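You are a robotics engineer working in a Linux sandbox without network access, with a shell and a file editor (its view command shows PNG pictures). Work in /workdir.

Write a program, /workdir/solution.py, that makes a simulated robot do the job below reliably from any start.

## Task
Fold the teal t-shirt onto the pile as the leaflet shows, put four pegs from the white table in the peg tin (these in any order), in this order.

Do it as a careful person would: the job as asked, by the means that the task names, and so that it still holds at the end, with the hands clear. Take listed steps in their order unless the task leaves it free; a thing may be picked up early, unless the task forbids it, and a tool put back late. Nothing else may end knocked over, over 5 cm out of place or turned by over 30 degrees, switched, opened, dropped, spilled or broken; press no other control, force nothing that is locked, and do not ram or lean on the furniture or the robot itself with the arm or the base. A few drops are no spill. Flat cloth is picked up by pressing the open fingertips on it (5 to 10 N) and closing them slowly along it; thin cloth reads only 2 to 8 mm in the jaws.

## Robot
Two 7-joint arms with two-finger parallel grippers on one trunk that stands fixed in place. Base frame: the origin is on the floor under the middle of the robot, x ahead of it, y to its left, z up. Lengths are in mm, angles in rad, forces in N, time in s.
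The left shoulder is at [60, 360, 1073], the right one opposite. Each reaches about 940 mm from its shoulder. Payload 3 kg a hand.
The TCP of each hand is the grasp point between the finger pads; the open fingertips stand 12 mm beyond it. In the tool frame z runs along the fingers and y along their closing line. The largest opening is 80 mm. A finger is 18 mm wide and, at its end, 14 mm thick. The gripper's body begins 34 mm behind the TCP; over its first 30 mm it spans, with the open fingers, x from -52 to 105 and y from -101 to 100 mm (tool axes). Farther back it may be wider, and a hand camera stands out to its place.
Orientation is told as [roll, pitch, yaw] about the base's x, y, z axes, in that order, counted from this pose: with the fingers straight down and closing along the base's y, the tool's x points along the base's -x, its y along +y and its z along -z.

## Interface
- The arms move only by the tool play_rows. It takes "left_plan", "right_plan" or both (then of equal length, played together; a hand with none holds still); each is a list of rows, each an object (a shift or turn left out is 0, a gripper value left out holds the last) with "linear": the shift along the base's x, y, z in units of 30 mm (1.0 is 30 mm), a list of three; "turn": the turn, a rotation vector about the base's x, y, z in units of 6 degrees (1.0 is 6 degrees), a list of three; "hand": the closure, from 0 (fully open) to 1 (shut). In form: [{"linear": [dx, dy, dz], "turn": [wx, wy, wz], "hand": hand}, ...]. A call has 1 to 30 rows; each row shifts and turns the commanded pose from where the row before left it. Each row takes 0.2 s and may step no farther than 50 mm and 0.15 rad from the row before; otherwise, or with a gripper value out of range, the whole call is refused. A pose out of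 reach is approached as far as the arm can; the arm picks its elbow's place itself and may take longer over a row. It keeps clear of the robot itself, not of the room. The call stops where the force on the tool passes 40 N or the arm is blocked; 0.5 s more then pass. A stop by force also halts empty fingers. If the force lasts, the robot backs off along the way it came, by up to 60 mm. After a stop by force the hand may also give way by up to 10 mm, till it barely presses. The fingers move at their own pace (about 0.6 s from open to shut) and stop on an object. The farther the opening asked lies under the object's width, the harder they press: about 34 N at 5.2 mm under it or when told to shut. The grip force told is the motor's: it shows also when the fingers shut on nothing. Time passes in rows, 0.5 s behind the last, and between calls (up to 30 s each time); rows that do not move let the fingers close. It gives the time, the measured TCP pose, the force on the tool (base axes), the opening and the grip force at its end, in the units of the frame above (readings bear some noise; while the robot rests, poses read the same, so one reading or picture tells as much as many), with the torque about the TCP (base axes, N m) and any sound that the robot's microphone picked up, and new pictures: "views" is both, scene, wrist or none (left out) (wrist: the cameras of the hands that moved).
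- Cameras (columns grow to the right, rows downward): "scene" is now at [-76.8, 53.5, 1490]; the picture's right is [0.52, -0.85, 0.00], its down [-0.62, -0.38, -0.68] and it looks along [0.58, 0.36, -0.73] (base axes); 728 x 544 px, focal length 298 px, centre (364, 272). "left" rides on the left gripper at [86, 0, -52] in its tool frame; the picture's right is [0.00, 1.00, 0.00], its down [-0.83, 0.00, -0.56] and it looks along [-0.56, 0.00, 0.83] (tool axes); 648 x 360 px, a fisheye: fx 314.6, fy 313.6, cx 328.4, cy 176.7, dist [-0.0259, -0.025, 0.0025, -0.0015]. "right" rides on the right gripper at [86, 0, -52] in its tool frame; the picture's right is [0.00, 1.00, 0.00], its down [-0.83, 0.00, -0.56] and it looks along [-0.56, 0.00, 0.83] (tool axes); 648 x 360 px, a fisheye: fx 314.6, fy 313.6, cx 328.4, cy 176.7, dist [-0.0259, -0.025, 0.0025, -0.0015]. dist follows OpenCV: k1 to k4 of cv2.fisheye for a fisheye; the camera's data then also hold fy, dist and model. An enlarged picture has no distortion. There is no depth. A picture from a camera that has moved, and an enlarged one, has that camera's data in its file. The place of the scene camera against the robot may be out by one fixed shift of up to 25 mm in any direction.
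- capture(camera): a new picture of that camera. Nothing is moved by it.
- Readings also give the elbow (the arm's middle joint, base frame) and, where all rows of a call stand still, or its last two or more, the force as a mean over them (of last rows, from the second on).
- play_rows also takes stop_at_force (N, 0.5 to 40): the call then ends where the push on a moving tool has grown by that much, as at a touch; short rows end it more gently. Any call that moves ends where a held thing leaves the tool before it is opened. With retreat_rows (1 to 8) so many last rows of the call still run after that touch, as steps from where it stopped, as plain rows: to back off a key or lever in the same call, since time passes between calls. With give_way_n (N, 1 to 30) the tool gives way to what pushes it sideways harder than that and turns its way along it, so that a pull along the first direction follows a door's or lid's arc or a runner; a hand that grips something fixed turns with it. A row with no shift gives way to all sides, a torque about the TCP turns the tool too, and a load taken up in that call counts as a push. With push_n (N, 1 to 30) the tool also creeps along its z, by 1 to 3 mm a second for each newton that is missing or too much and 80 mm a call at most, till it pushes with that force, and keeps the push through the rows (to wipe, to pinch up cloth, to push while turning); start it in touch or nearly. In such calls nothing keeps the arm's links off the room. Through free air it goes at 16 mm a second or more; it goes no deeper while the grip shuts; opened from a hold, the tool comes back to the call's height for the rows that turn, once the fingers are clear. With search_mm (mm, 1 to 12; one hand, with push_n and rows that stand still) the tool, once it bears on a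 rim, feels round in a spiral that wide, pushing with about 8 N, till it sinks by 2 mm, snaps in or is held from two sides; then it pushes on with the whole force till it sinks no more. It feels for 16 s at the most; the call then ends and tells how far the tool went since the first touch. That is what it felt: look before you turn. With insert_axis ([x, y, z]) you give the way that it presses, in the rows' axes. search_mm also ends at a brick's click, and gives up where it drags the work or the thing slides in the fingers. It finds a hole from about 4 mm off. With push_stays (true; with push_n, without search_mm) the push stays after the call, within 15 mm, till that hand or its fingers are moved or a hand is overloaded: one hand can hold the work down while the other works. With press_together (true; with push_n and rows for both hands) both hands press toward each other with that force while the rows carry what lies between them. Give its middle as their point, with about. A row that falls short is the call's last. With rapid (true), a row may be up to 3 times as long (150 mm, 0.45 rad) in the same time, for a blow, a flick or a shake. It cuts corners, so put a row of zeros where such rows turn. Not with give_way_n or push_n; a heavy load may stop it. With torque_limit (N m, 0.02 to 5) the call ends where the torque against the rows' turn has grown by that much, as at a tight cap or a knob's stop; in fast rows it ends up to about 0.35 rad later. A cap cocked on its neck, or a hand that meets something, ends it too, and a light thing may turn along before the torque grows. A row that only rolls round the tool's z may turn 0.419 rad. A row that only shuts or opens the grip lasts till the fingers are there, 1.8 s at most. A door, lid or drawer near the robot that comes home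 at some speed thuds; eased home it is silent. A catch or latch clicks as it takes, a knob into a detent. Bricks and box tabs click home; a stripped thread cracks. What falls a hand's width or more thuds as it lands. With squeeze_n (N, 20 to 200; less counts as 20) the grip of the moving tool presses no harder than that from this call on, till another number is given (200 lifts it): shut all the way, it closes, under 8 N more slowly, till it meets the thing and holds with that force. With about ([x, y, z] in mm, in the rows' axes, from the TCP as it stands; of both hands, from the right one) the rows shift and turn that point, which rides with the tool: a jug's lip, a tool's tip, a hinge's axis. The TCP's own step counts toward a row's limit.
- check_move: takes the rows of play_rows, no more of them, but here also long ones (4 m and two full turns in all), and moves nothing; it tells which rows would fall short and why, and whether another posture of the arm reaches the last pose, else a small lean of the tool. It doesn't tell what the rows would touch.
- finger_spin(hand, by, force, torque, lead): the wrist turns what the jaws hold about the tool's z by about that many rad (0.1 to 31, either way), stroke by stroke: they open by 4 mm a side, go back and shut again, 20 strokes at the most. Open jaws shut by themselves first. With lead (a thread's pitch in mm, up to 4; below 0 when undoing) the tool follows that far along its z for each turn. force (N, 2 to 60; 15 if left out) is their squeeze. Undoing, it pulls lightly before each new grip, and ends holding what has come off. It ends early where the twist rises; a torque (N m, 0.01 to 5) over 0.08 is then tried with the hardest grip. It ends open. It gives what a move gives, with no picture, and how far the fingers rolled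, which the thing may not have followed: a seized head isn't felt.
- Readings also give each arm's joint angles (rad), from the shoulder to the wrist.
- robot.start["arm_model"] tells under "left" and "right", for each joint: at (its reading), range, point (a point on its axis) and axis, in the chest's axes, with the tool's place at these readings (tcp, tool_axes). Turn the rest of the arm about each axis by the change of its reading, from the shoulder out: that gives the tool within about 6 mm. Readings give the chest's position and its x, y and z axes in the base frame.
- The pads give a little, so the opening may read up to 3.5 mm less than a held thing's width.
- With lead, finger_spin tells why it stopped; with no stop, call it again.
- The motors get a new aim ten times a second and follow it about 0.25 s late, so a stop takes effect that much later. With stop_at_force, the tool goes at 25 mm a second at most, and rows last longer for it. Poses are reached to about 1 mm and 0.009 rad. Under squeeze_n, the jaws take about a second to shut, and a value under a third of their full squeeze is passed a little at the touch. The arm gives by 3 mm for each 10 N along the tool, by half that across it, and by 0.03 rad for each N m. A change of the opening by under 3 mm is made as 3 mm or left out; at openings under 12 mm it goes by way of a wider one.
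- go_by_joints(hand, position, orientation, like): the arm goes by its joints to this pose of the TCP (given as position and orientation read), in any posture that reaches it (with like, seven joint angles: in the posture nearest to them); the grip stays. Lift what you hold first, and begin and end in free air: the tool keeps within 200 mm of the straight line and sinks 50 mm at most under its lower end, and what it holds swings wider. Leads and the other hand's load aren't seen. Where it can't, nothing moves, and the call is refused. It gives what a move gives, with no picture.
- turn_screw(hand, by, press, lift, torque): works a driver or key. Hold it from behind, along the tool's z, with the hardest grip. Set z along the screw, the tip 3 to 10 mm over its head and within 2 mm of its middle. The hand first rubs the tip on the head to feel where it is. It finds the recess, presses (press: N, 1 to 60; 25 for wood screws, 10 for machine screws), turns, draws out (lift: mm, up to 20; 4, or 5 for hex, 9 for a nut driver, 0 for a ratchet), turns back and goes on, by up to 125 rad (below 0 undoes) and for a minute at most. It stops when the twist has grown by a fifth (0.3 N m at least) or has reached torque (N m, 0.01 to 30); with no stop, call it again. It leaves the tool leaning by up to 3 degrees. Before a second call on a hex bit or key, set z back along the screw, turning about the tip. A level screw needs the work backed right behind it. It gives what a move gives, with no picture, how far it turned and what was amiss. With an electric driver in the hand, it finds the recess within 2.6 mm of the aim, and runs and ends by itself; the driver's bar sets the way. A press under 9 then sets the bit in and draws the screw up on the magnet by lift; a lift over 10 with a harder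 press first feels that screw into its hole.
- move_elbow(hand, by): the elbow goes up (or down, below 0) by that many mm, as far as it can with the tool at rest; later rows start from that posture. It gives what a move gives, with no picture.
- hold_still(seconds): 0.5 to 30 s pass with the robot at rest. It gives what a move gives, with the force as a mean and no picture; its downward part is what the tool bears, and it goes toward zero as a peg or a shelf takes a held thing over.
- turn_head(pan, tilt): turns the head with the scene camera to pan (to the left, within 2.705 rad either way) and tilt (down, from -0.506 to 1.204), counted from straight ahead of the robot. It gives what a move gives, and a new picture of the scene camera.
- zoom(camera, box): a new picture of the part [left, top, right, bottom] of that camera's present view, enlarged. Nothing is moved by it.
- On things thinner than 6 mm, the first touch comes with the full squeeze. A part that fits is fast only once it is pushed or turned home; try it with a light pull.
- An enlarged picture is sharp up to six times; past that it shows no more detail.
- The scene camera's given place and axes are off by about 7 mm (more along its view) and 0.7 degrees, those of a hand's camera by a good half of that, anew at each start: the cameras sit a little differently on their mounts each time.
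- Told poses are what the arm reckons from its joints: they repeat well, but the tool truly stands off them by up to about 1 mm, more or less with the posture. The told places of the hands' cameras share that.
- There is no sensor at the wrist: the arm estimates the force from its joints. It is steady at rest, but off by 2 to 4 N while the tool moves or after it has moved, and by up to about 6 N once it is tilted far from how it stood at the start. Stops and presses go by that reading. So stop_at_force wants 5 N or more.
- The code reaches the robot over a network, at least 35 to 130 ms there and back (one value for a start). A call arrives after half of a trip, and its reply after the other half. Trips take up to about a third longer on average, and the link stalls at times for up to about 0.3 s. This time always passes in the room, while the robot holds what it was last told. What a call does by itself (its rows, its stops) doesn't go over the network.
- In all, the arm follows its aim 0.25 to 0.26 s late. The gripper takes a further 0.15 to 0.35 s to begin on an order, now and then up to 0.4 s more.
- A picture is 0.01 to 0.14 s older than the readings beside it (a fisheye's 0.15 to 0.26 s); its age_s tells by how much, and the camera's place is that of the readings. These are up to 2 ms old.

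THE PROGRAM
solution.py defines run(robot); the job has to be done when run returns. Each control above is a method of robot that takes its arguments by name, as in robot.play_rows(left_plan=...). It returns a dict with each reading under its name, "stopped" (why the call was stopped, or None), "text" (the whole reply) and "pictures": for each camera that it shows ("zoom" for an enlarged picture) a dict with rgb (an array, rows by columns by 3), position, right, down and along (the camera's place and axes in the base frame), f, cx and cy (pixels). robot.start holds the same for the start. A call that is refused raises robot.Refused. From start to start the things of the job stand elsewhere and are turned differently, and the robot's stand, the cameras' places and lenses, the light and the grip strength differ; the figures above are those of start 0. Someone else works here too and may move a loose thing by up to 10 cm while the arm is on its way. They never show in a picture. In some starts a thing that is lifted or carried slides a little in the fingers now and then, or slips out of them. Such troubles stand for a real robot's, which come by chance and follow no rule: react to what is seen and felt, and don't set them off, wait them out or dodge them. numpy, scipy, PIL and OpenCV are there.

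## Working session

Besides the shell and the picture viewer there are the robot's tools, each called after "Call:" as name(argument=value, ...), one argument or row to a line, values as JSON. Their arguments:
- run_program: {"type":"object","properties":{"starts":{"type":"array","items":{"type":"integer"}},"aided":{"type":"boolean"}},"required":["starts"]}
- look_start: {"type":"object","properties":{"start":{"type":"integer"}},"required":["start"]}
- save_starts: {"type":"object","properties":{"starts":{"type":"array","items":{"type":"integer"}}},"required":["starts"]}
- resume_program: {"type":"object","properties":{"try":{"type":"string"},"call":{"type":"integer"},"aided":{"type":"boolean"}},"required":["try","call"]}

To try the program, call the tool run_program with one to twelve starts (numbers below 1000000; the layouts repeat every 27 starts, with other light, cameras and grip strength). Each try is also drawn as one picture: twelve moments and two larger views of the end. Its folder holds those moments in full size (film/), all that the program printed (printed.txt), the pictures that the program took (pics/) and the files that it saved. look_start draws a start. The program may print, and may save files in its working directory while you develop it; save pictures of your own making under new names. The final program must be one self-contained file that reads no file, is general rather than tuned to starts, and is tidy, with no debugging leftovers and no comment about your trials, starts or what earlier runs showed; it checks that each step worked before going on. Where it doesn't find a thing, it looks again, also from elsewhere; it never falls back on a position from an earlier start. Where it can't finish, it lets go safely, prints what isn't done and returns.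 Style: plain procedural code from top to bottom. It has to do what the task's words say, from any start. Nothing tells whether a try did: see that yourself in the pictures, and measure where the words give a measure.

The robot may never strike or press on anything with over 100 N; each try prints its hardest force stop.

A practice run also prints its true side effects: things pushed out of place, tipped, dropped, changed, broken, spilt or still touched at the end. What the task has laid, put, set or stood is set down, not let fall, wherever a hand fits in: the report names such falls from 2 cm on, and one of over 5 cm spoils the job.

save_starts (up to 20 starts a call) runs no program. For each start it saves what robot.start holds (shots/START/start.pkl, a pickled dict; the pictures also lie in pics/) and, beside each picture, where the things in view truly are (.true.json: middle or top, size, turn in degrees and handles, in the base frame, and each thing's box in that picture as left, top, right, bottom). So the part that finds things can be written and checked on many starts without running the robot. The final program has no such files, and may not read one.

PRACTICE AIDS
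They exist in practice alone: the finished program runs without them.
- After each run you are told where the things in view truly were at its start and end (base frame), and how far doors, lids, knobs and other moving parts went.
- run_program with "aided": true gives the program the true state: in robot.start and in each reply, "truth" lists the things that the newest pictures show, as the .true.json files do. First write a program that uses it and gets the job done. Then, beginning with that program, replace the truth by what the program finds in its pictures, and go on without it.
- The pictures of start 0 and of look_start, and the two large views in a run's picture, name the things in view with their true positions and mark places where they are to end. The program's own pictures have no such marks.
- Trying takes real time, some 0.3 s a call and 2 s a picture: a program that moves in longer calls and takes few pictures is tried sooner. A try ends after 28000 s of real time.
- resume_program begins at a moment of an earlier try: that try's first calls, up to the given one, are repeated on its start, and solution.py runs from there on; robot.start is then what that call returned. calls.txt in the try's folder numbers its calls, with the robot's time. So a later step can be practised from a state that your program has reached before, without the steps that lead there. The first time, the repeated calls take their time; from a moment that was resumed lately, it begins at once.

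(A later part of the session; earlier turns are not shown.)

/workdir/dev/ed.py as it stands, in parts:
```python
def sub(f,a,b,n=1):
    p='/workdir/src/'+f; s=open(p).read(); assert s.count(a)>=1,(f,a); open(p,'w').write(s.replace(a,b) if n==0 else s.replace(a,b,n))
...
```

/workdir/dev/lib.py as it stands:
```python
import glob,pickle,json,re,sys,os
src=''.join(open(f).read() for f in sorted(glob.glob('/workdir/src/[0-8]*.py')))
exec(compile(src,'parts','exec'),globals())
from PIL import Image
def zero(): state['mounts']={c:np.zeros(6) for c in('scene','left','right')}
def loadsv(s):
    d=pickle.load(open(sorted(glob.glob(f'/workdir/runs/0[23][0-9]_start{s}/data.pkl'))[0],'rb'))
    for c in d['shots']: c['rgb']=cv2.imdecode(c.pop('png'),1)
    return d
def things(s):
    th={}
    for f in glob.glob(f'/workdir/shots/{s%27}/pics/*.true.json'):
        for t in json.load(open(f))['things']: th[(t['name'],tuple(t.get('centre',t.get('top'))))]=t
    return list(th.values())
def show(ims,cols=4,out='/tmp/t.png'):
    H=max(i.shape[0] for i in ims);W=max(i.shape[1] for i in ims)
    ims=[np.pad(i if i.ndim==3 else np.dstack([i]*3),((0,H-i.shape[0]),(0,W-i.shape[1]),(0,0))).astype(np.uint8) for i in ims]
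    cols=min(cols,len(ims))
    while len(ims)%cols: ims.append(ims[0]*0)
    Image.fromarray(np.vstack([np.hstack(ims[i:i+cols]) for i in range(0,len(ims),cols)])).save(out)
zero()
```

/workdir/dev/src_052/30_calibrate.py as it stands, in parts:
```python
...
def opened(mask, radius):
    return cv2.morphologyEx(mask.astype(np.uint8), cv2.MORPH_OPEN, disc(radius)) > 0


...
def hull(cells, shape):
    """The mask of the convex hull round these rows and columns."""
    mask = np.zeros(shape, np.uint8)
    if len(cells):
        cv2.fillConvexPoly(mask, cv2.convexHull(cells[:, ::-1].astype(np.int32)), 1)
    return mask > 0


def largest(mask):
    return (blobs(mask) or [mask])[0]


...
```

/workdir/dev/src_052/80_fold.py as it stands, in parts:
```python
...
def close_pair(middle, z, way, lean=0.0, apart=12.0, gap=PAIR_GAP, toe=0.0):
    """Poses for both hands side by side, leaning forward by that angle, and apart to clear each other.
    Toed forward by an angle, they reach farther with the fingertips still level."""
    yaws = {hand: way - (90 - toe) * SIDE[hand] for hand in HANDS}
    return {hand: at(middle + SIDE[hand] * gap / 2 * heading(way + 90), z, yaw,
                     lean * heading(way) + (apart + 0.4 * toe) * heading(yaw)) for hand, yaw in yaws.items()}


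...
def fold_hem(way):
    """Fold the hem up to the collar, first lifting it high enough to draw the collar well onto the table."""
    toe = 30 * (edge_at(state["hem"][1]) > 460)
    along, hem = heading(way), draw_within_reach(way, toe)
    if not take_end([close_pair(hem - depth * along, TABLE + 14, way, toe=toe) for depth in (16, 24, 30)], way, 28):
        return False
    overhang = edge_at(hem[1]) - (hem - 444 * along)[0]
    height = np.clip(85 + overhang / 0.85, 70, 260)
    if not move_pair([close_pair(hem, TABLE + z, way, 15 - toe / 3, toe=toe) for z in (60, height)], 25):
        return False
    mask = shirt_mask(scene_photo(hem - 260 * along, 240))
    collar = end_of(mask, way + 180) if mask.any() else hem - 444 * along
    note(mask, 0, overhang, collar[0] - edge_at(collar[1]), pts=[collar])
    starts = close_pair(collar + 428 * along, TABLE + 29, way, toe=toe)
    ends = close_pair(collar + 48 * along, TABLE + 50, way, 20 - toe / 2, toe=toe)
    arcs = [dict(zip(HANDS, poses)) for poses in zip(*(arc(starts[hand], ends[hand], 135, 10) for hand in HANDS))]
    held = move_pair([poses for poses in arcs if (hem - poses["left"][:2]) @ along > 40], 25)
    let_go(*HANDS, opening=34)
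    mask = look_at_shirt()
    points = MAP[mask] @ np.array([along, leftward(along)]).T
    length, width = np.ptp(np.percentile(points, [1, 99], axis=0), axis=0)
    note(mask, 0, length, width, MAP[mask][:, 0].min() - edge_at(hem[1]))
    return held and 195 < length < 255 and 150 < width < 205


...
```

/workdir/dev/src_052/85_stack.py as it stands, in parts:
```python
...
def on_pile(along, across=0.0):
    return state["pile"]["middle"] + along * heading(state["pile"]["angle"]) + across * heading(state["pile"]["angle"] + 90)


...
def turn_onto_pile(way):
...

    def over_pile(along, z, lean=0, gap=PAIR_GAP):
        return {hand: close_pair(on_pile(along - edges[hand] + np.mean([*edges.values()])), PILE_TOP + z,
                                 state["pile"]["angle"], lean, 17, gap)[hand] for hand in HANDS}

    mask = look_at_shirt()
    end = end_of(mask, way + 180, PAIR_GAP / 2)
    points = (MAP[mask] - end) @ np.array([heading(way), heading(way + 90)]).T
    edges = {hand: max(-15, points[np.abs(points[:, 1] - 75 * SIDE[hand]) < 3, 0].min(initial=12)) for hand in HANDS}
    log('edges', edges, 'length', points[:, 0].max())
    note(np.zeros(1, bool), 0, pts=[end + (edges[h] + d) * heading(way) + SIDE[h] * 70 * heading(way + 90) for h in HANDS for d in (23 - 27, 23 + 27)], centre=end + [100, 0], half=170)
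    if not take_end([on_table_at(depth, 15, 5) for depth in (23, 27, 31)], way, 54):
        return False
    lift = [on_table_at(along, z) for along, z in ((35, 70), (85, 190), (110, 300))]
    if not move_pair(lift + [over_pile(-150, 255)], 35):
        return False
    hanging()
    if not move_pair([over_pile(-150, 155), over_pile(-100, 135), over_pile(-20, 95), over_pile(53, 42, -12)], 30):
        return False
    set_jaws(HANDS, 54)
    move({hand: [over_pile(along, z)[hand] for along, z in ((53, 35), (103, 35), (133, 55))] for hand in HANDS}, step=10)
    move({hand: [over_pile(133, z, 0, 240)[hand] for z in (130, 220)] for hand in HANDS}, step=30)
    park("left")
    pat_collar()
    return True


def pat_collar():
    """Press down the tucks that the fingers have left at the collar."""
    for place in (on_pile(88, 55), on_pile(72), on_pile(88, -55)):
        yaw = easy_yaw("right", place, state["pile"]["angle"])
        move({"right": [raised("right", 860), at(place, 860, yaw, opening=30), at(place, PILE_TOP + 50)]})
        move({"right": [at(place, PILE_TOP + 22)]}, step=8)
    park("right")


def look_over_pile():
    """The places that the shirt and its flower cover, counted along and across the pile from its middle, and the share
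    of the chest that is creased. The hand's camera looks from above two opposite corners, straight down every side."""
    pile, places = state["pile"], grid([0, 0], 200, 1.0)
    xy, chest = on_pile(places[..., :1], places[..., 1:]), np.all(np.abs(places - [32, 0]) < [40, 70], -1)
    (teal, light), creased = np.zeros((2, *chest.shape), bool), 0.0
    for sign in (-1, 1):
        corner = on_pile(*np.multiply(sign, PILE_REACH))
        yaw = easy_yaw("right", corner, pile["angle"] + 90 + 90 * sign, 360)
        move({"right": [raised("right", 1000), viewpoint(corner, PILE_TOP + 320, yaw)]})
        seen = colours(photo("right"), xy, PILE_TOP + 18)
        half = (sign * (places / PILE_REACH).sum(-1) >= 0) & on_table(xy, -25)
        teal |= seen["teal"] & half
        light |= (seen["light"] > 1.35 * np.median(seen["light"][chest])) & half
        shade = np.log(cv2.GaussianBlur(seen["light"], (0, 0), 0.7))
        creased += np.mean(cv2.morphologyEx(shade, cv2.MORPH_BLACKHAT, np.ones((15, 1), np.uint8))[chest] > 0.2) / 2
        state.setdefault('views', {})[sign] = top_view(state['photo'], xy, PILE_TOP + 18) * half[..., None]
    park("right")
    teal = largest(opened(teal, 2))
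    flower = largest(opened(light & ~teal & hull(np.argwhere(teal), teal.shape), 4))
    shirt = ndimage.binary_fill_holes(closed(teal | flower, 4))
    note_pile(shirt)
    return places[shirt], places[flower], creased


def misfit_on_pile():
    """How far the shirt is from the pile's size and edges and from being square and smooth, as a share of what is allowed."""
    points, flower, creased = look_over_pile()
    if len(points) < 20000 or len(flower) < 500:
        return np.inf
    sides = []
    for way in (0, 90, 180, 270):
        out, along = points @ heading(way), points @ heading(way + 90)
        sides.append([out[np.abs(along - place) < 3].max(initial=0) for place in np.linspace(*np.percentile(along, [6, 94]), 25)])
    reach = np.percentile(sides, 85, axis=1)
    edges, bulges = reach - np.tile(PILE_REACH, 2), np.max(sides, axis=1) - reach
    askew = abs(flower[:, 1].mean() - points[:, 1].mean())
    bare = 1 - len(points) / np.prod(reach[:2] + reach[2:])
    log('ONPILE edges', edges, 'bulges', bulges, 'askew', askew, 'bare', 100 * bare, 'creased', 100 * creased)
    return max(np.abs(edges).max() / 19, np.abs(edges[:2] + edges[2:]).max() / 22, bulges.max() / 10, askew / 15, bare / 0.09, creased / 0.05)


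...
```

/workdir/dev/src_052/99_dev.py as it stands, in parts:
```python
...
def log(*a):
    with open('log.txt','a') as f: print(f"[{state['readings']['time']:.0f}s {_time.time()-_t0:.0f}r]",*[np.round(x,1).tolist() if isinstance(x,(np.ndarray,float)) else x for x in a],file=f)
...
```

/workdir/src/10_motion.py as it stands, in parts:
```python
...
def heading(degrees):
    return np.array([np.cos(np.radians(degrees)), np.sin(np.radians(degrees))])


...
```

View /tmp/t.png

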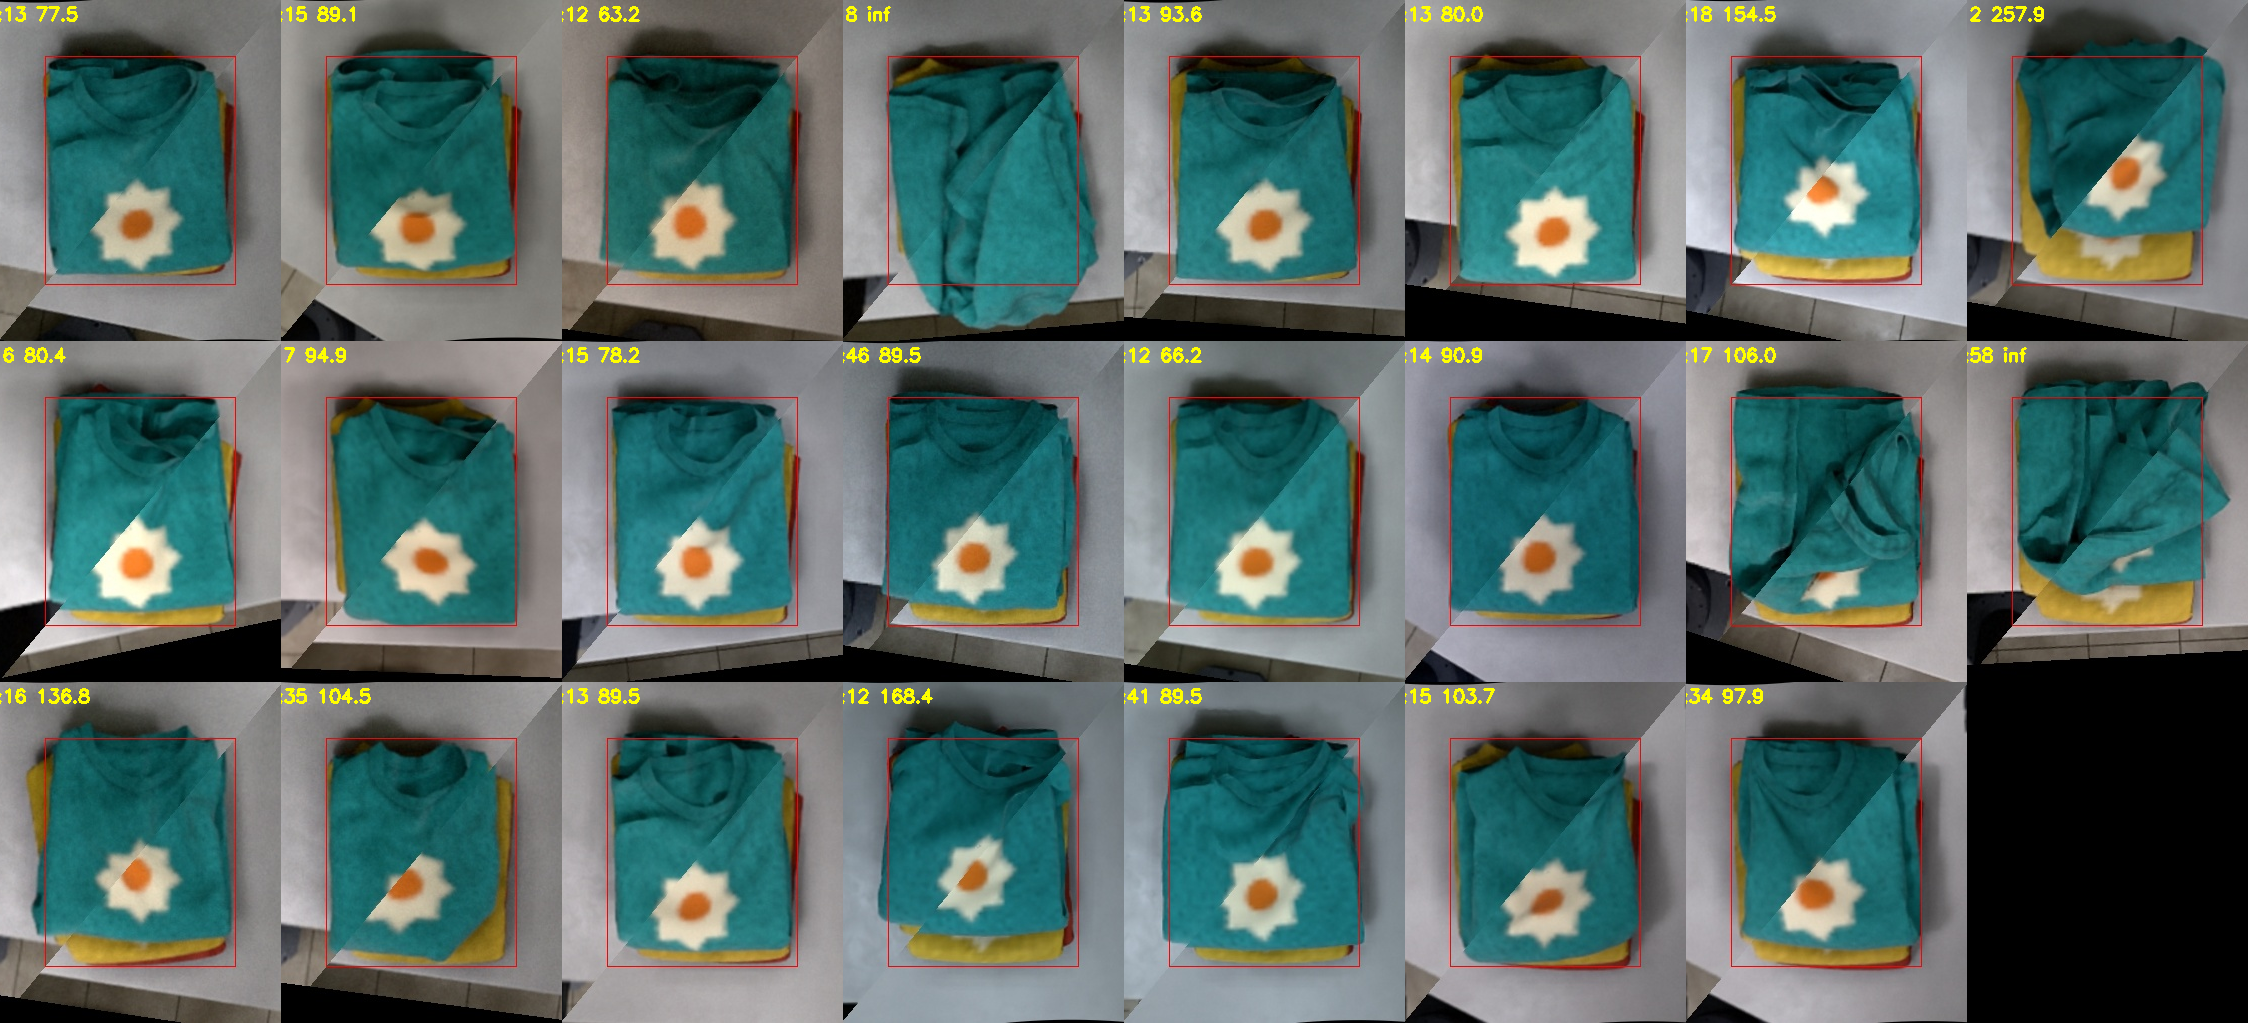

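```bash
cd /workdir/dev; cat > /tmp/e.py <<'E'
from ed import *
sub('80_fold.py','ends = close_pair(collar + 48 * along,','ends = close_pair(collar + (48 + toe / 3) * along,')
sub('85_stack.py','max(-15, points[','max(-10, points[')
sub('85_stack.py','over_pile(53, 42, -12)','over_pile(48, 42, -12)')
sub('85_stack.py','((53, 35), (103, 35), (133, 55))','((48, 35), (100, 35), (130, 55))')
sub('85_stack.py','over_pile(133, z, 0, 240)','over_pile(130, z, 0, 240)')
sub('85_stack.py','(on_pile(88, 55), on_pile(72), on_pile(88, -55))','(on_pile(85, 55), on_pile(69), on_pile(85, -55))')
sub('85_stack.py','flower = largest(opened(light & ~teal & hull(np.argwhere(teal), teal.shape), 4))','flower = ndimage.binary_fill_holes(largest(opened(light & ~teal & hull(np.argwhere(teal), teal.shape), 4)))')
sub('85_stack.py','''    log('ONPILE edges', edges, 'bulges', bulges, 'askew', askew, 'bare', 100 * bare, 'creased', 100 * creased)
    return max(np.abs(edges).max() / 19, np.abs(edges[:2] + edges[2:]).max() / 22, bulges.max() / 10, askew / 15, bare / 0.09, creased / 0.05)''',
'''    blunt = max((reach[i] + reach[i + 1]) / np.sqrt(2) - np.max(points @ heading(45 + 90 * i)) for i in (1, 2))
    log('ONPILE edges', edges, 'bulges', bulges, 'askew', askew, 'bare', 100 * bare, 'creased', 100 * creased, 'blunt', blunt, 'flower', len(flower))
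    return max(np.abs(edges).max() / 19, np.abs(edges[:2] + edges[2:]).max() / 22, bulges.max() / 10, askew / 15,
               bare / 0.095, blunt / 22, creased / 0.05, 3300 / len(flower))''')
E
PYTHONPATH=. python3 /tmp/e.py; python3 notes.py '051_start33' 230 '1,42' 9; grep NOTE ../runs/051_start33/log.txt | cut -c1-60 | tr '\n' ' '
```

```text
[96s 120r] NOTE 1 0 ends {'own_corners': [[702.0, -118.0, 75 [170s 506r] NOTE 2 0 hem {'own_corners': [[520.0, -222.0, 74 [262s 999r] NOTE 3 [635.6, -49.9, 168.6] 11.7 lr [38, 27, 15 [278s 1065r] NOTE 4 [649.3, -44.6, 165.5] 9.9 lr [26, 21, 7, [301s 1169r] NOTE 5 [653.3, -41.5, 164.1] 9.6 l [31, 25, 9,  [317s 1224r] NOTE 6 [652.2, -40.9, 164.5] 9.6 l [30, 24, 9,  [317s 1231r] NOTE 7 0 hem {'own_corners': [[803.0, 44.0, 768 [340s 1331r] NOTE 8 0 ends {'own_corners': [[601.0, 65.0, 74 [412s 1779r] NOTE 9 0 tips {'own_corners': [[656.0, 19.0, 74 [461s 2081r] NOTE 10 0 hem {'own_corners': [[462.0, -245.0,  [556s 2551r] NOTE 11 [656.1, -89.0, 176.8] 11.7 lr [21, -1,  [571s 2595r] NOTE 12 [661.0, -88.3, 176.5] 11.7 lr [21, 0, 3 [595s 2683r] NOTE 13 [661.6, -96.9, 179.0] 12.9 lr [18, -2,  [620s 2755r] NOTE 14 [662.7, -95.4, 178.8] 14.5 lr [20, 0, 5 [620s 2762r] NOTE 15 0 tips {'own_corners': [[822.0, 43.0, 7 [678s 3014r] NOTE 16 0 tips {'own_corners': [[564.0, -209.0, [730s 3241r] NOTE 17 0 ends {'own_corners': [[787.0, -263.0, [800s 3559r] NOTE 18 0 tips {'own_corners': [[813.0, -231.0, [844s 3765r] NOTE 19 0 ends {'own_corners': [[805.0, -239.0, [924s 4038r] NOTE 20 0 ends {'own_corners': [[795.0, 93.0, 7 [1001s 4553r] NOTE 21 0 tips {'own_corners': [[830.0, -218.0 [1053s 4748r] NOTE 22 0 hem {'own_corners': [[484.0, -207.0, [1144s 5037r] NOTE 23 [653.1, -38.7, 164.0] 16.3 lr [63, 36, [1159s 5064r] NOTE 24 [670.1, -39.3, 162.2] 17.1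 lr [68, 54, [1159s 5069r] NOTE 25 0 hem {'own_corners': [[748.0, 21.0, 7 [1201s 5192r] NOTE 26 [656.0, -17.2, 171.1] 23.6 lr [50, 54, [1201s 5198r] NOTE 27 0 tips {'own_corners': [[731.0, 62.0,  [1259s 5349r] NOTE 28 0 hem {'own_corners': [[567.0, -256.0, [1327s 5556r] NOTE 29 [632.1, -37.6, 167.5] 33.7 lr [-27, 0, [1327s 5561r] NOTE 30 0 tips {'own_corners': [[483.0, -175.0 [1356s 5629r] NOTE 31 0 hem {'own_corners': [[483.0, -179.0, [1385s 5701r] NOTE 32 0 ends {'own_corners': [[461.0, -180.0 [1455s 5926r] NOTE 33 0 tips {'own_corners': [[822.0, 96.0,  [1510s 6123r] NOTE 34 0 hem {'own_corners': [[472.0, 80.0, 7 [1554s 6268r] NOTE 35 [623.6, -66.1, 177.1] 5.4 l [-8, 0, 0, [1567s 6289r] NOTE 36 [623.6, -66.9, 177.1] 5.2 l [-4, 0, 0, [1585s 6318r] NOTE 37 [623.8, -66.1, 176.4] 2.4  [0, 0, 1, 1 [1604s 6365r] NOTE 38 [623.8, -66.1, 176.4] [88, 92, 106, 16 [1626s 6416r] NOTE 39 [623.8, -66.1, 176.4] [86, 89, 89, 88, [1647s 6464r] NOTE 40 [623.8, -66.1, 176.4] [90, 92, 108, 17 [1669s 6533r] NOTE 41 [623.8, -66.1, 176.4] [90, 93, 91, 90, [1706s 6629r] NOTE 42 0 100.3 13.8 {'own_corners': [[824.0,  [1720s 6669r] NOTE 43 0 231.4 182.9 9.0 {'own_corners': [[51 [1793s 6770r] NOTE 44 0 {'own_corners': [[511.0, 105.0, 744. [1860s 6941r] NOTE 47 {'own_corners': [[709.0, -203.0, 792.0 [1998s 7169r] NOTE 48 {'own_corners': [[742.0, -461.0, 792.0 
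```

View /tmp/t.png

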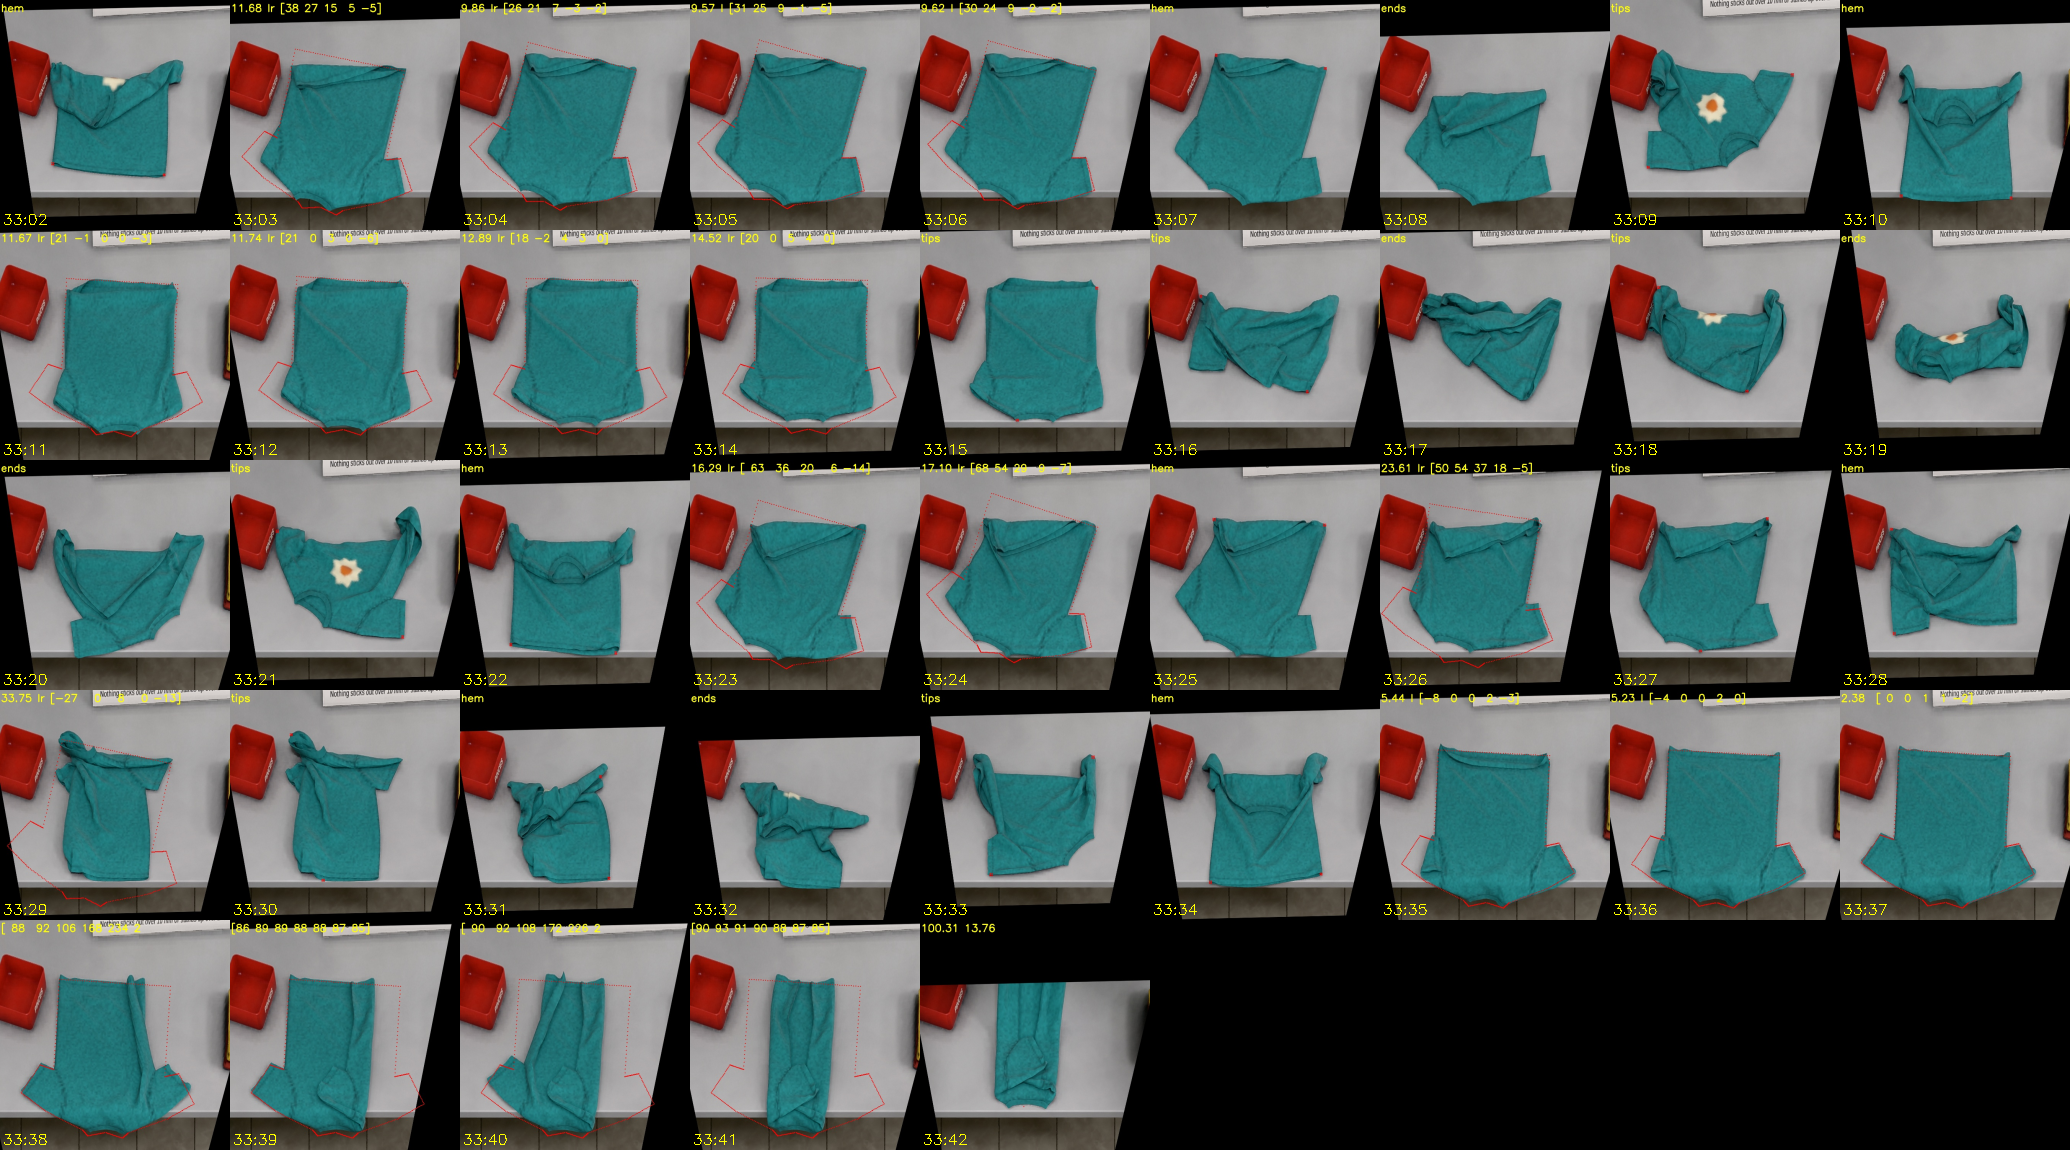

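```bash
cd /workdir/dev; python3 notes.py '051_start39' 200 '1,56' 11; cp /tmp/t.png /tmp/t1.png; python3 notes.py '051_start51' 200 '1,38' 11; grep NOTE ../runs/051_start39/log.txt | cut -c1-28 | tr '\n' ' '; echo; grep NOTE ../runs/051_start51/log.txt | cut -c1-28 | tr '\n' ' '
```

```text
[76s 93r] NOTE 1 0 ends {'ow [147s 471r] NOTE 2 0 hem {'o [249s 1033r] NOTE 3 [691.4,  [249s 1046r] NOTE 4 0 ends { [320s 1518r] NOTE 5 0 tips { [370s 1808r] NOTE 6 0 hem {' [416s 2055r] NOTE 7 [656.9,  [431s 2106r] NOTE 8 [656.5,  [452s 2183r] NOTE 9 [656.5,  [475s 2260r] NOTE 10 [656.5, [501s 2339r] NOTE 11 [656.5, [525s 2412r] NOTE 12 [656.5, [564s 2571r] NOTE 13 0 117.5 [577s 2635r] NOTE 14 0 230.4 [672s 2824r] NOTE 15 0 {'own [747s 3070r] NOTE 18 {'own_c [807s 3294r] NOTE 19 0 ends  [886s 3654r] NOTE 20 0 tips  [935s 3831r] NOTE 21 0 hem { [987s 3993r] NOTE 22 [660.4, [1003s 4017r] NOTE 23 [676.7 [1026s 4081r] NOTE 24 [678.8 [1049s 4151r] NOTE 25 [679.8 [1049s 4157r] NOTE 26 0 hem  [1073s 4225r] NOTE 27 0 tips [1117s 4595r] NOTE 28 0 ends [1193s 4865r] NOTE 29 0 tips [1243s 5027r] NOTE 30 0 ends [1335s 5308r] NOTE 31 0 tips [1358s 5355r] NOTE 32 0 tips [1412s 5525r] NOTE 33 0 ends [1483s 5708r] NOTE 34 0 tips [1533s 5833r] NOTE 35 0 hem  [1608s 6091r] NOTE 36 0 ends [1686s 6347r] NOTE 37 0 tips [1712s 6406r] NOTE 38 0 tips [1768s 6559r] NOTE 39 0 hem  [1780s 6573r] NOTE 40 0 hem  [1791s 6589r] NOTE 41 0 ends [1862s 6840r] NOTE 42 0 ends [1928s 7188r] NOTE 43 0 tips [1996s 7410r] NOTE 44 0 tips [2019s 7474r] NOTE 45 0 ends [2090s 7730r] NOTE 46 0 tips [2152s 7923r] NOTE 47 0 hem  [2193s 8027r] NOTE 48 [659.1 [2210s 8056r] NOTE 49 [657.1 [2233s 8099r] NOTE 50 [657.1 [2255s 8144r] NOTE 51 [657.1 [2282s 8203r] NOTE 52 [657.1 [2305s 8256r] NOTE 53 [657.1 [2338s 8321r] NOTE 54 0 119.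 [2349s 8353r] NOTE 55 0 225. [2440s 8447r] NOTE 56 0 {'ow [2506s 8616r] NOTE 59 {'own_ [2564s 8728r] NOTE 60 {'own_ 
[89s 104r] NOTE 1 0 ends {'o [157s 470r] NOTE 2 0 hem {'o [197s 670r] NOTE 3 [474.9, 9 [222s 754r] NOTE 4 [474.9, 9 [248s 911r] NOTE 5 [474.9, 9 [267s 999r] NOTE 6 [474.9, 9 [287s 1119r] NOTE 7 [474.9,  [302s 1206r] NOTE 8 0 124.0  [316s 1278r] NOTE 9 0 228.6  [345s 1326r] NOTE 10 0 {'own [413s 1749r] NOTE 13 {'own_c [453s 1996r] NOTE 14 0 ends  [517s 2378r] NOTE 15 0 ends  [590s 2797r] NOTE 16 0 tips  [659s 3067r] NOTE 17 0 tips  [723s 3358r] NOTE 18 0 ends  [790s 3658r] NOTE 19 0 hem { [840s 3847r] NOTE 20 [488.2, [854s 3872r] NOTE 21 [512.5, [870s 3904r] NOTE 22 [513.1, [885s 3930r] NOTE 23 [512.5, [885s 3937r] NOTE 24 0 ends  [946s 4210r] NOTE 25 0 tips  [1003s 4626r] NOTE 26 0 hem  [1045s 4752r] NOTE 27 [484.9 [1058s 4774r] NOTE 28 [521.4 [1083s 4824r] NOTE 29 [539.7 [1100s 4850r] NOTE 30 [541.0 [1100s 4854r] NOTE 31 0 hem  [1140s 4976r] NOTE 32 [472.5 [1161s 5016r] NOTE 33 [472.5 [1183s 5055r] NOTE 34 [472.5 [1202s 5093r] NOTE 35 [472.5 [1221s 5144r] NOTE 36 [472.5 [1237s 5178r] NOTE 37 0 124. [1250s 5206r] NOTE 38 0 229. [1266s 5221r] NOTE 39 0 {'ow [1338s 5395r] NOTE 42 {'own_ [1403s 5452r] NOTE 43 {'own_ 
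```

View /tmp/t1.png

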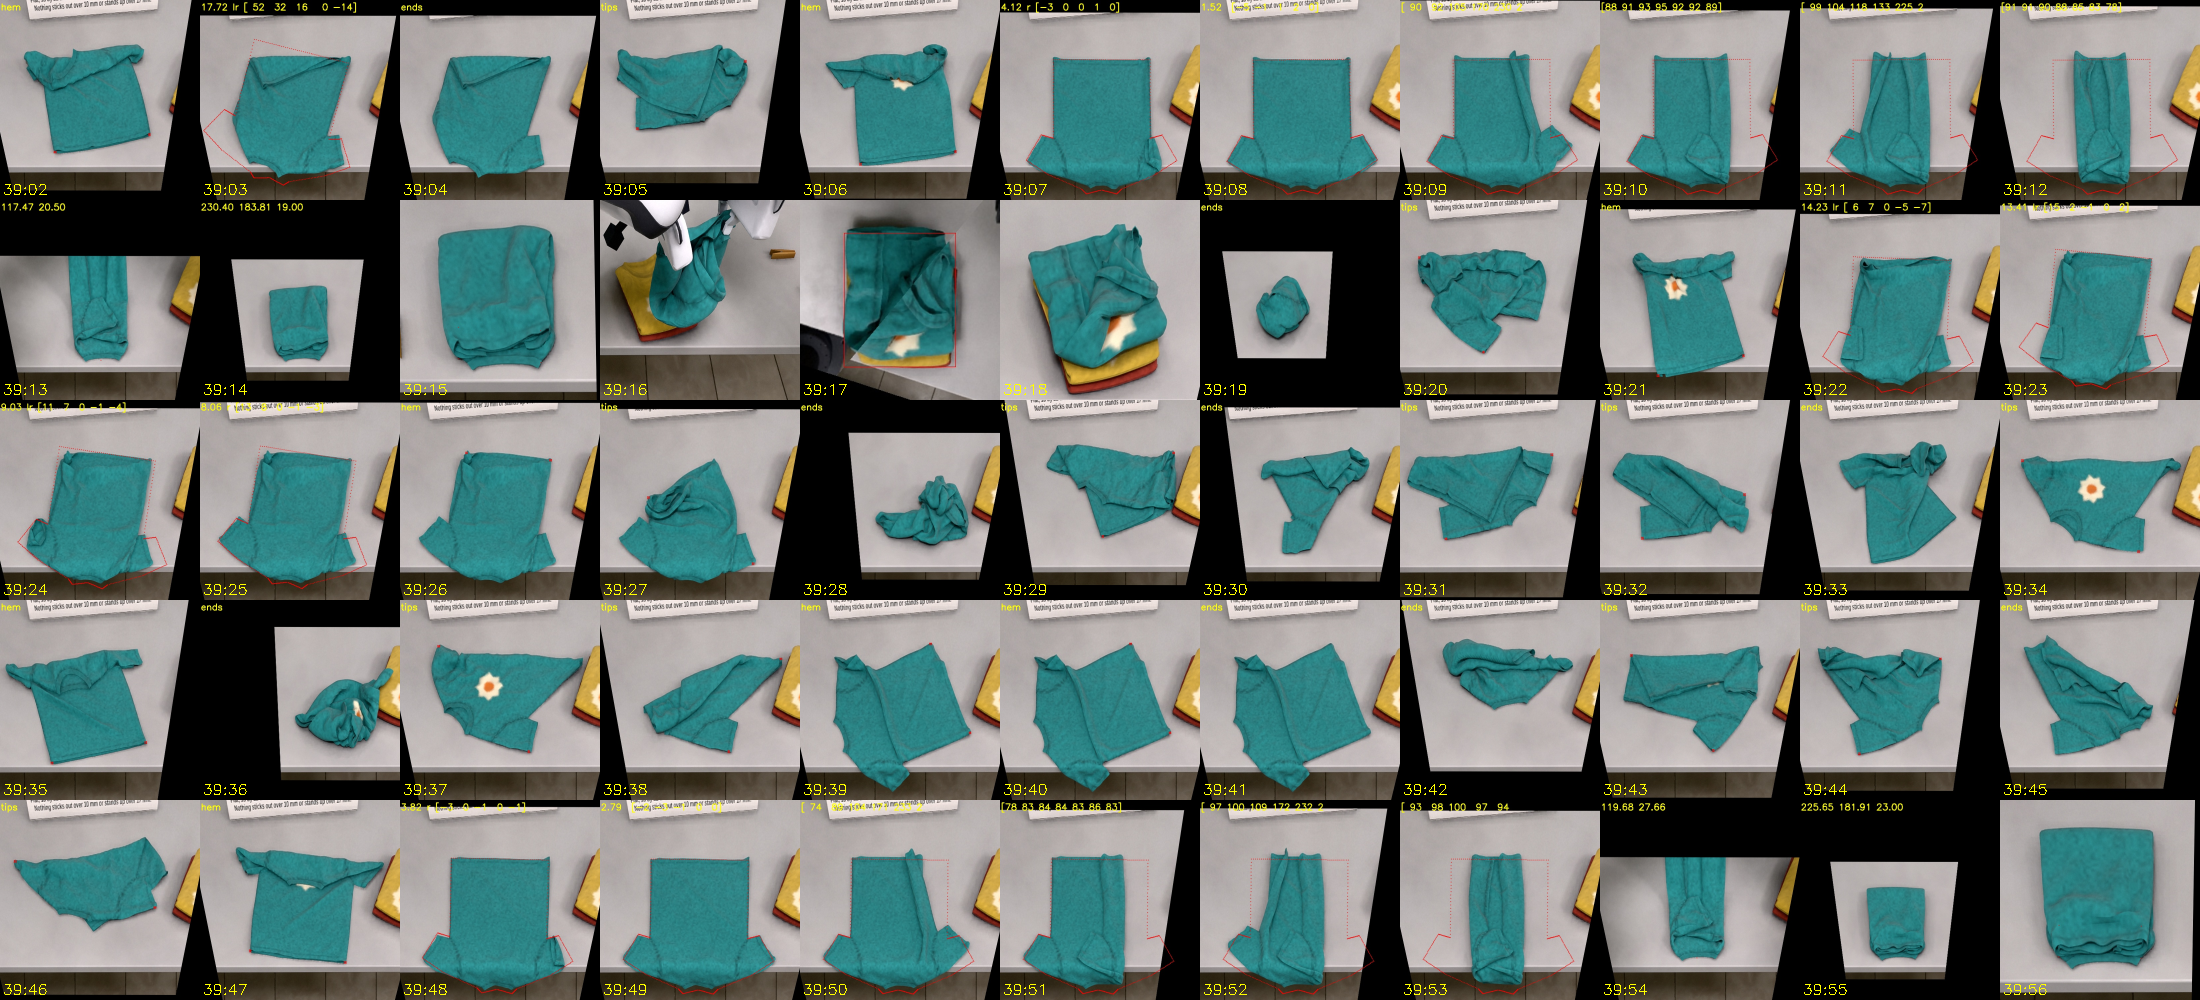

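View /tmp/t.png

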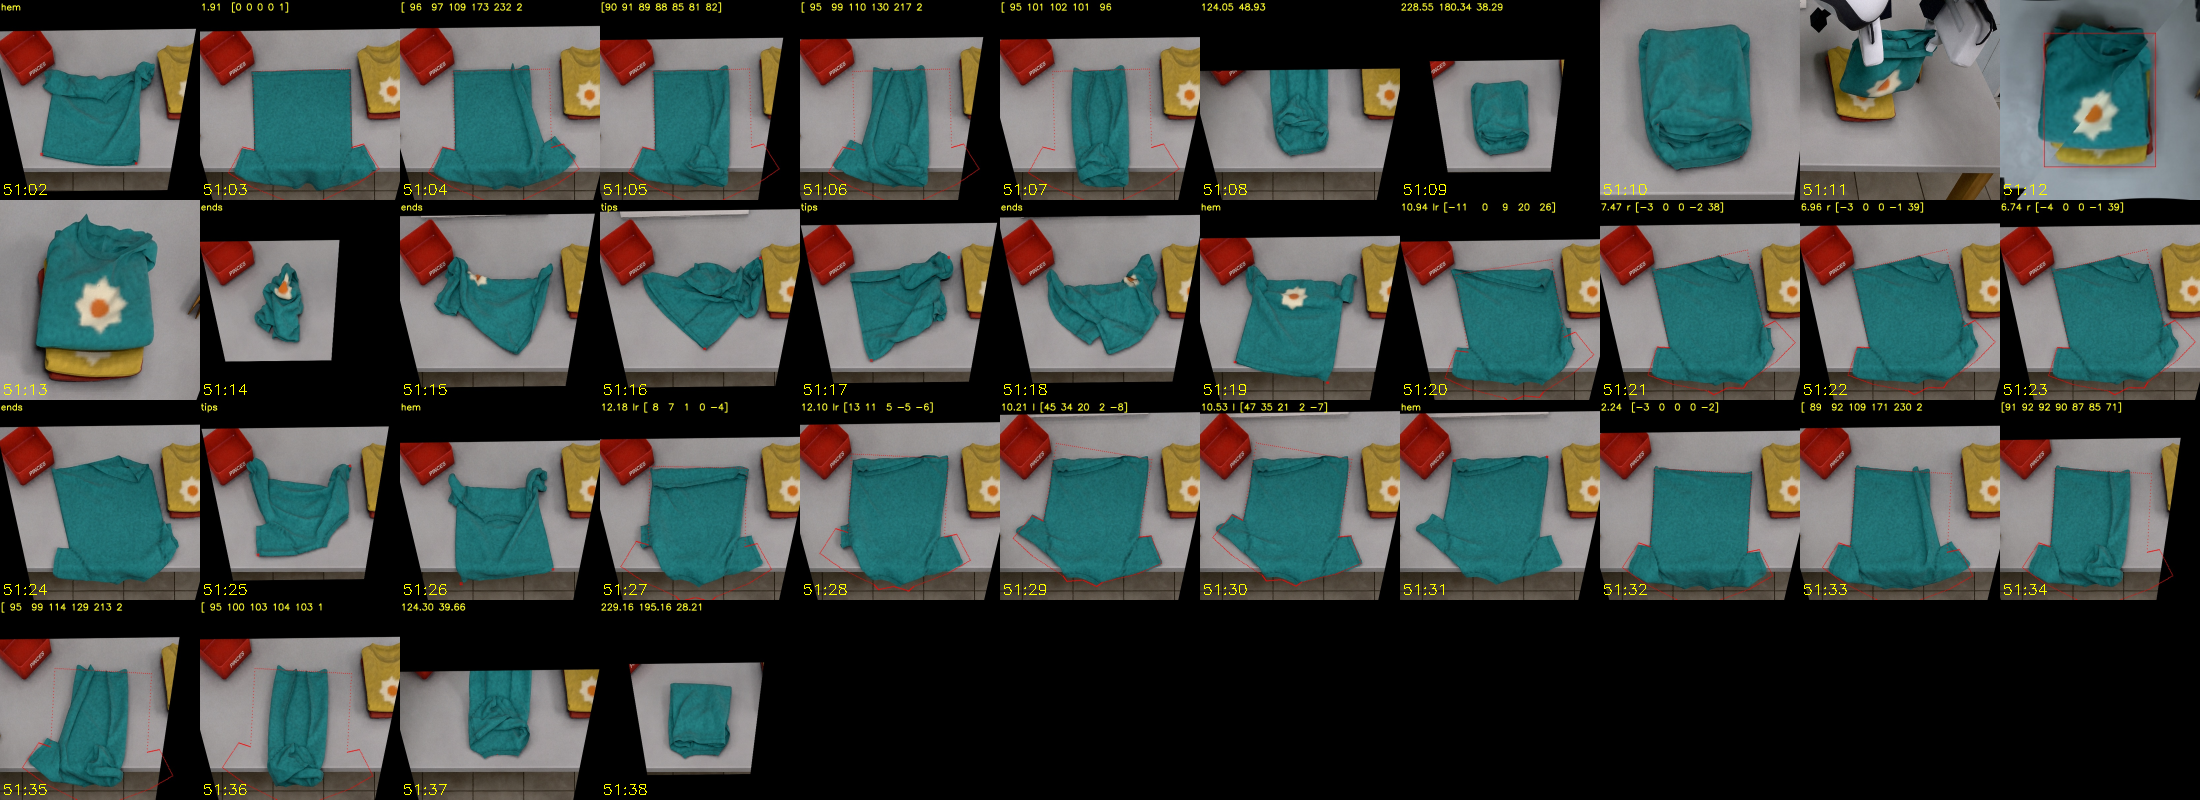

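```bash
cd /workdir/dev; cat f.sh; . ./f.sh; g 051_start33 2 3 150; ls ../runs/051_start33/pics | sed -n '1,400p' | grep png | awk -F_ '$1>100 && $1<175' | tr '\n' ' '
```

```text
f(){ sed -e 's/F\[\([^,]*\), \([^,]*\), \([^]]*\)\]/F\1,\2,\3/g; s/ g[0-9.]*//g; s/, /,/g; s/^\[\([0-9]*\)s [0-9]*r\]/\1/' /workdir/runs/$1/log.txt | cut -c1-${2:-170}; }
g(){ f $1 400 | sed -e "s/{'own.*//; s/ J\[[^]]*\]//g; s/the force on the tool passed its limit/FORCE/; s/stopped in row/row/; s/(the readings.*//; s/ F[-0-9.]*,[-0-9.]*,/ F/g; s/^[0-9]* #/#/" | awk "/NOTE $2 /,/NOTE $3 /" | grep -v '\[3[89][0-9],-\?[56][09][0-9],1[01]' | cut -c1-${4:-130}; }
170 NOTE 2 0 hem 
#117 r [525,-222,880,84,0,-1] F0.5 o28.2 
#119 r [527,-209,785,84,0,0] F-0.1 o24.2 
#120 r [527,-211,754,84,0,0] F6.8 o24.1 
#121 r [527,-211,754,84,0,0] F7.6 o2.4 
#122 r [525,-210,763,85,0,0] F-0.7 o2.4 
#123 l [557,97,881,-96,0,0] F1.8 o27.5 
#125 l [557,89,784,-96,0,0] F0.3 o23.5 
#126 l [558,88,754,-96,0,0] F5.0 o23.5 
#127 l [559,87,754,-96,1,0] F7.2 o1.7 
#128 l [557,89,764,-95,0,0] F-0.2 o1.7 
#129 l [599,65,1200,-90,0,0] F0.0 o1.7 r [599,-226,1200,90,0,0] F-2.5 o2.3 
#130 l [599,75,1201,-90,0,0] F1.2 o1.7 r [599,-235,1200,90,0,0] F0.4 o2.3 
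#131 l [599,78,1199,-89,0,0] F0.9 o1.7 r [599,-238,1200,90,0,0] F-0.5 o2.3 
#133 l [533,116,775,-22,0,0] F1.3 o1.7 r [765,25,776,158,4,3] F0.0 o2.3 
#134 l [533,116,775,-22,0,0] F1.4 o31.7 r [765,25,776,159,4,3] F-0.4 o32.3 
#135 l [533,116,880,-22,0,0] F1.1 o31.7 r [766,24,880,159,4,3] F-0.5 o32.3 
#137 r [532,132,880,-21,0,0] F-1.9 o28.3 
#139 r [545,114,785,-22,0,0] F-2.1 o24.3 
#140 r [546,116,755,-22,0,0] F7.1 o24.5 
#141 r [546,116,755,-22,0,0] F6.0 o1.8 
#142 r [544,115,762,-21,0,0] F-0.6 o1.8 
#143 r [532,-124,785,35,0,0] F-0.6 o1.7 
#144 l [766,40,879,-145,0,0] F-0.1 o27.7 
#146 l [751,-12,784,-145,1,0] F0.4 o23.7 
#147 l [752,-12,755,-145,1,0] F6.0 o23.7 
#148 l [751,-12,755,-145,1,0] F6.6 o1.7 
#149 l [751,-12,764,-145,1,-1] F1.5 o1.7 
#150 l [598,38,1200,-90,0,0] F0.5 o1.7 r [599,-198,1200,90,0,0] F0.9 o1.7 
#151 l [600,47,1200,-90,0,0] F0.5 o1.7 r [599,-207,1201,90,0,0] F0.6 o1.7 
#152 l [599,57,1200,-90,0,0] F0.6 o1.7 r [599,-218,1200,90,0,0] F0.2 o1.7 
#153 l [598,67,1200,-90,0,0] F-0.2 o1.7 r [599,-226,1200,90,0,0] F-0.4 o1.7 
#154 l [599,77,1200,-90,0,0] F0.7 o1.7 r [599,-238,1200,90,0,0] F0.3 o1.7 
#155 l [599,78,1200,-90,0,0] F1.5 o1.7 r [599,-238,1200,90,0,0] F0.1 o1.7 
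#156 l [746,77,836,-90,1,0] F1.3 o1.7 r [746,-238,836,90,0,0] F-0.6 o1.7 
#157 l [814,76,785,-90,4,-2] F0.4 o1.7 r [813,-238,784,90,0,0] F0.7 o1.7 
#158 l [814,76,785,-90,4,-2] F0.5 o31.7 r [813,-238,784,90,0,0] F0.8 o31.7 
#159 l [814,77,879,-90,4,-2] F0.1 o31.7 r [814,-237,880,90,0,0] F0.7 o31.7 
262 NOTE 3 [635.6,-49.9,168.6] 11.7 lr [38,27,15,5,-5] 
104_zoom.png 105_zoom.png 106_zoom.png 110_scene.png 111_zoom.png 113_left.png 134_zoom.png 136_zoom.png 137_zoom.png 138_scene.png 139_zoom.png 141_right.png 148_left.png 157_zoom.png 164_right.png 172_left.png 
```

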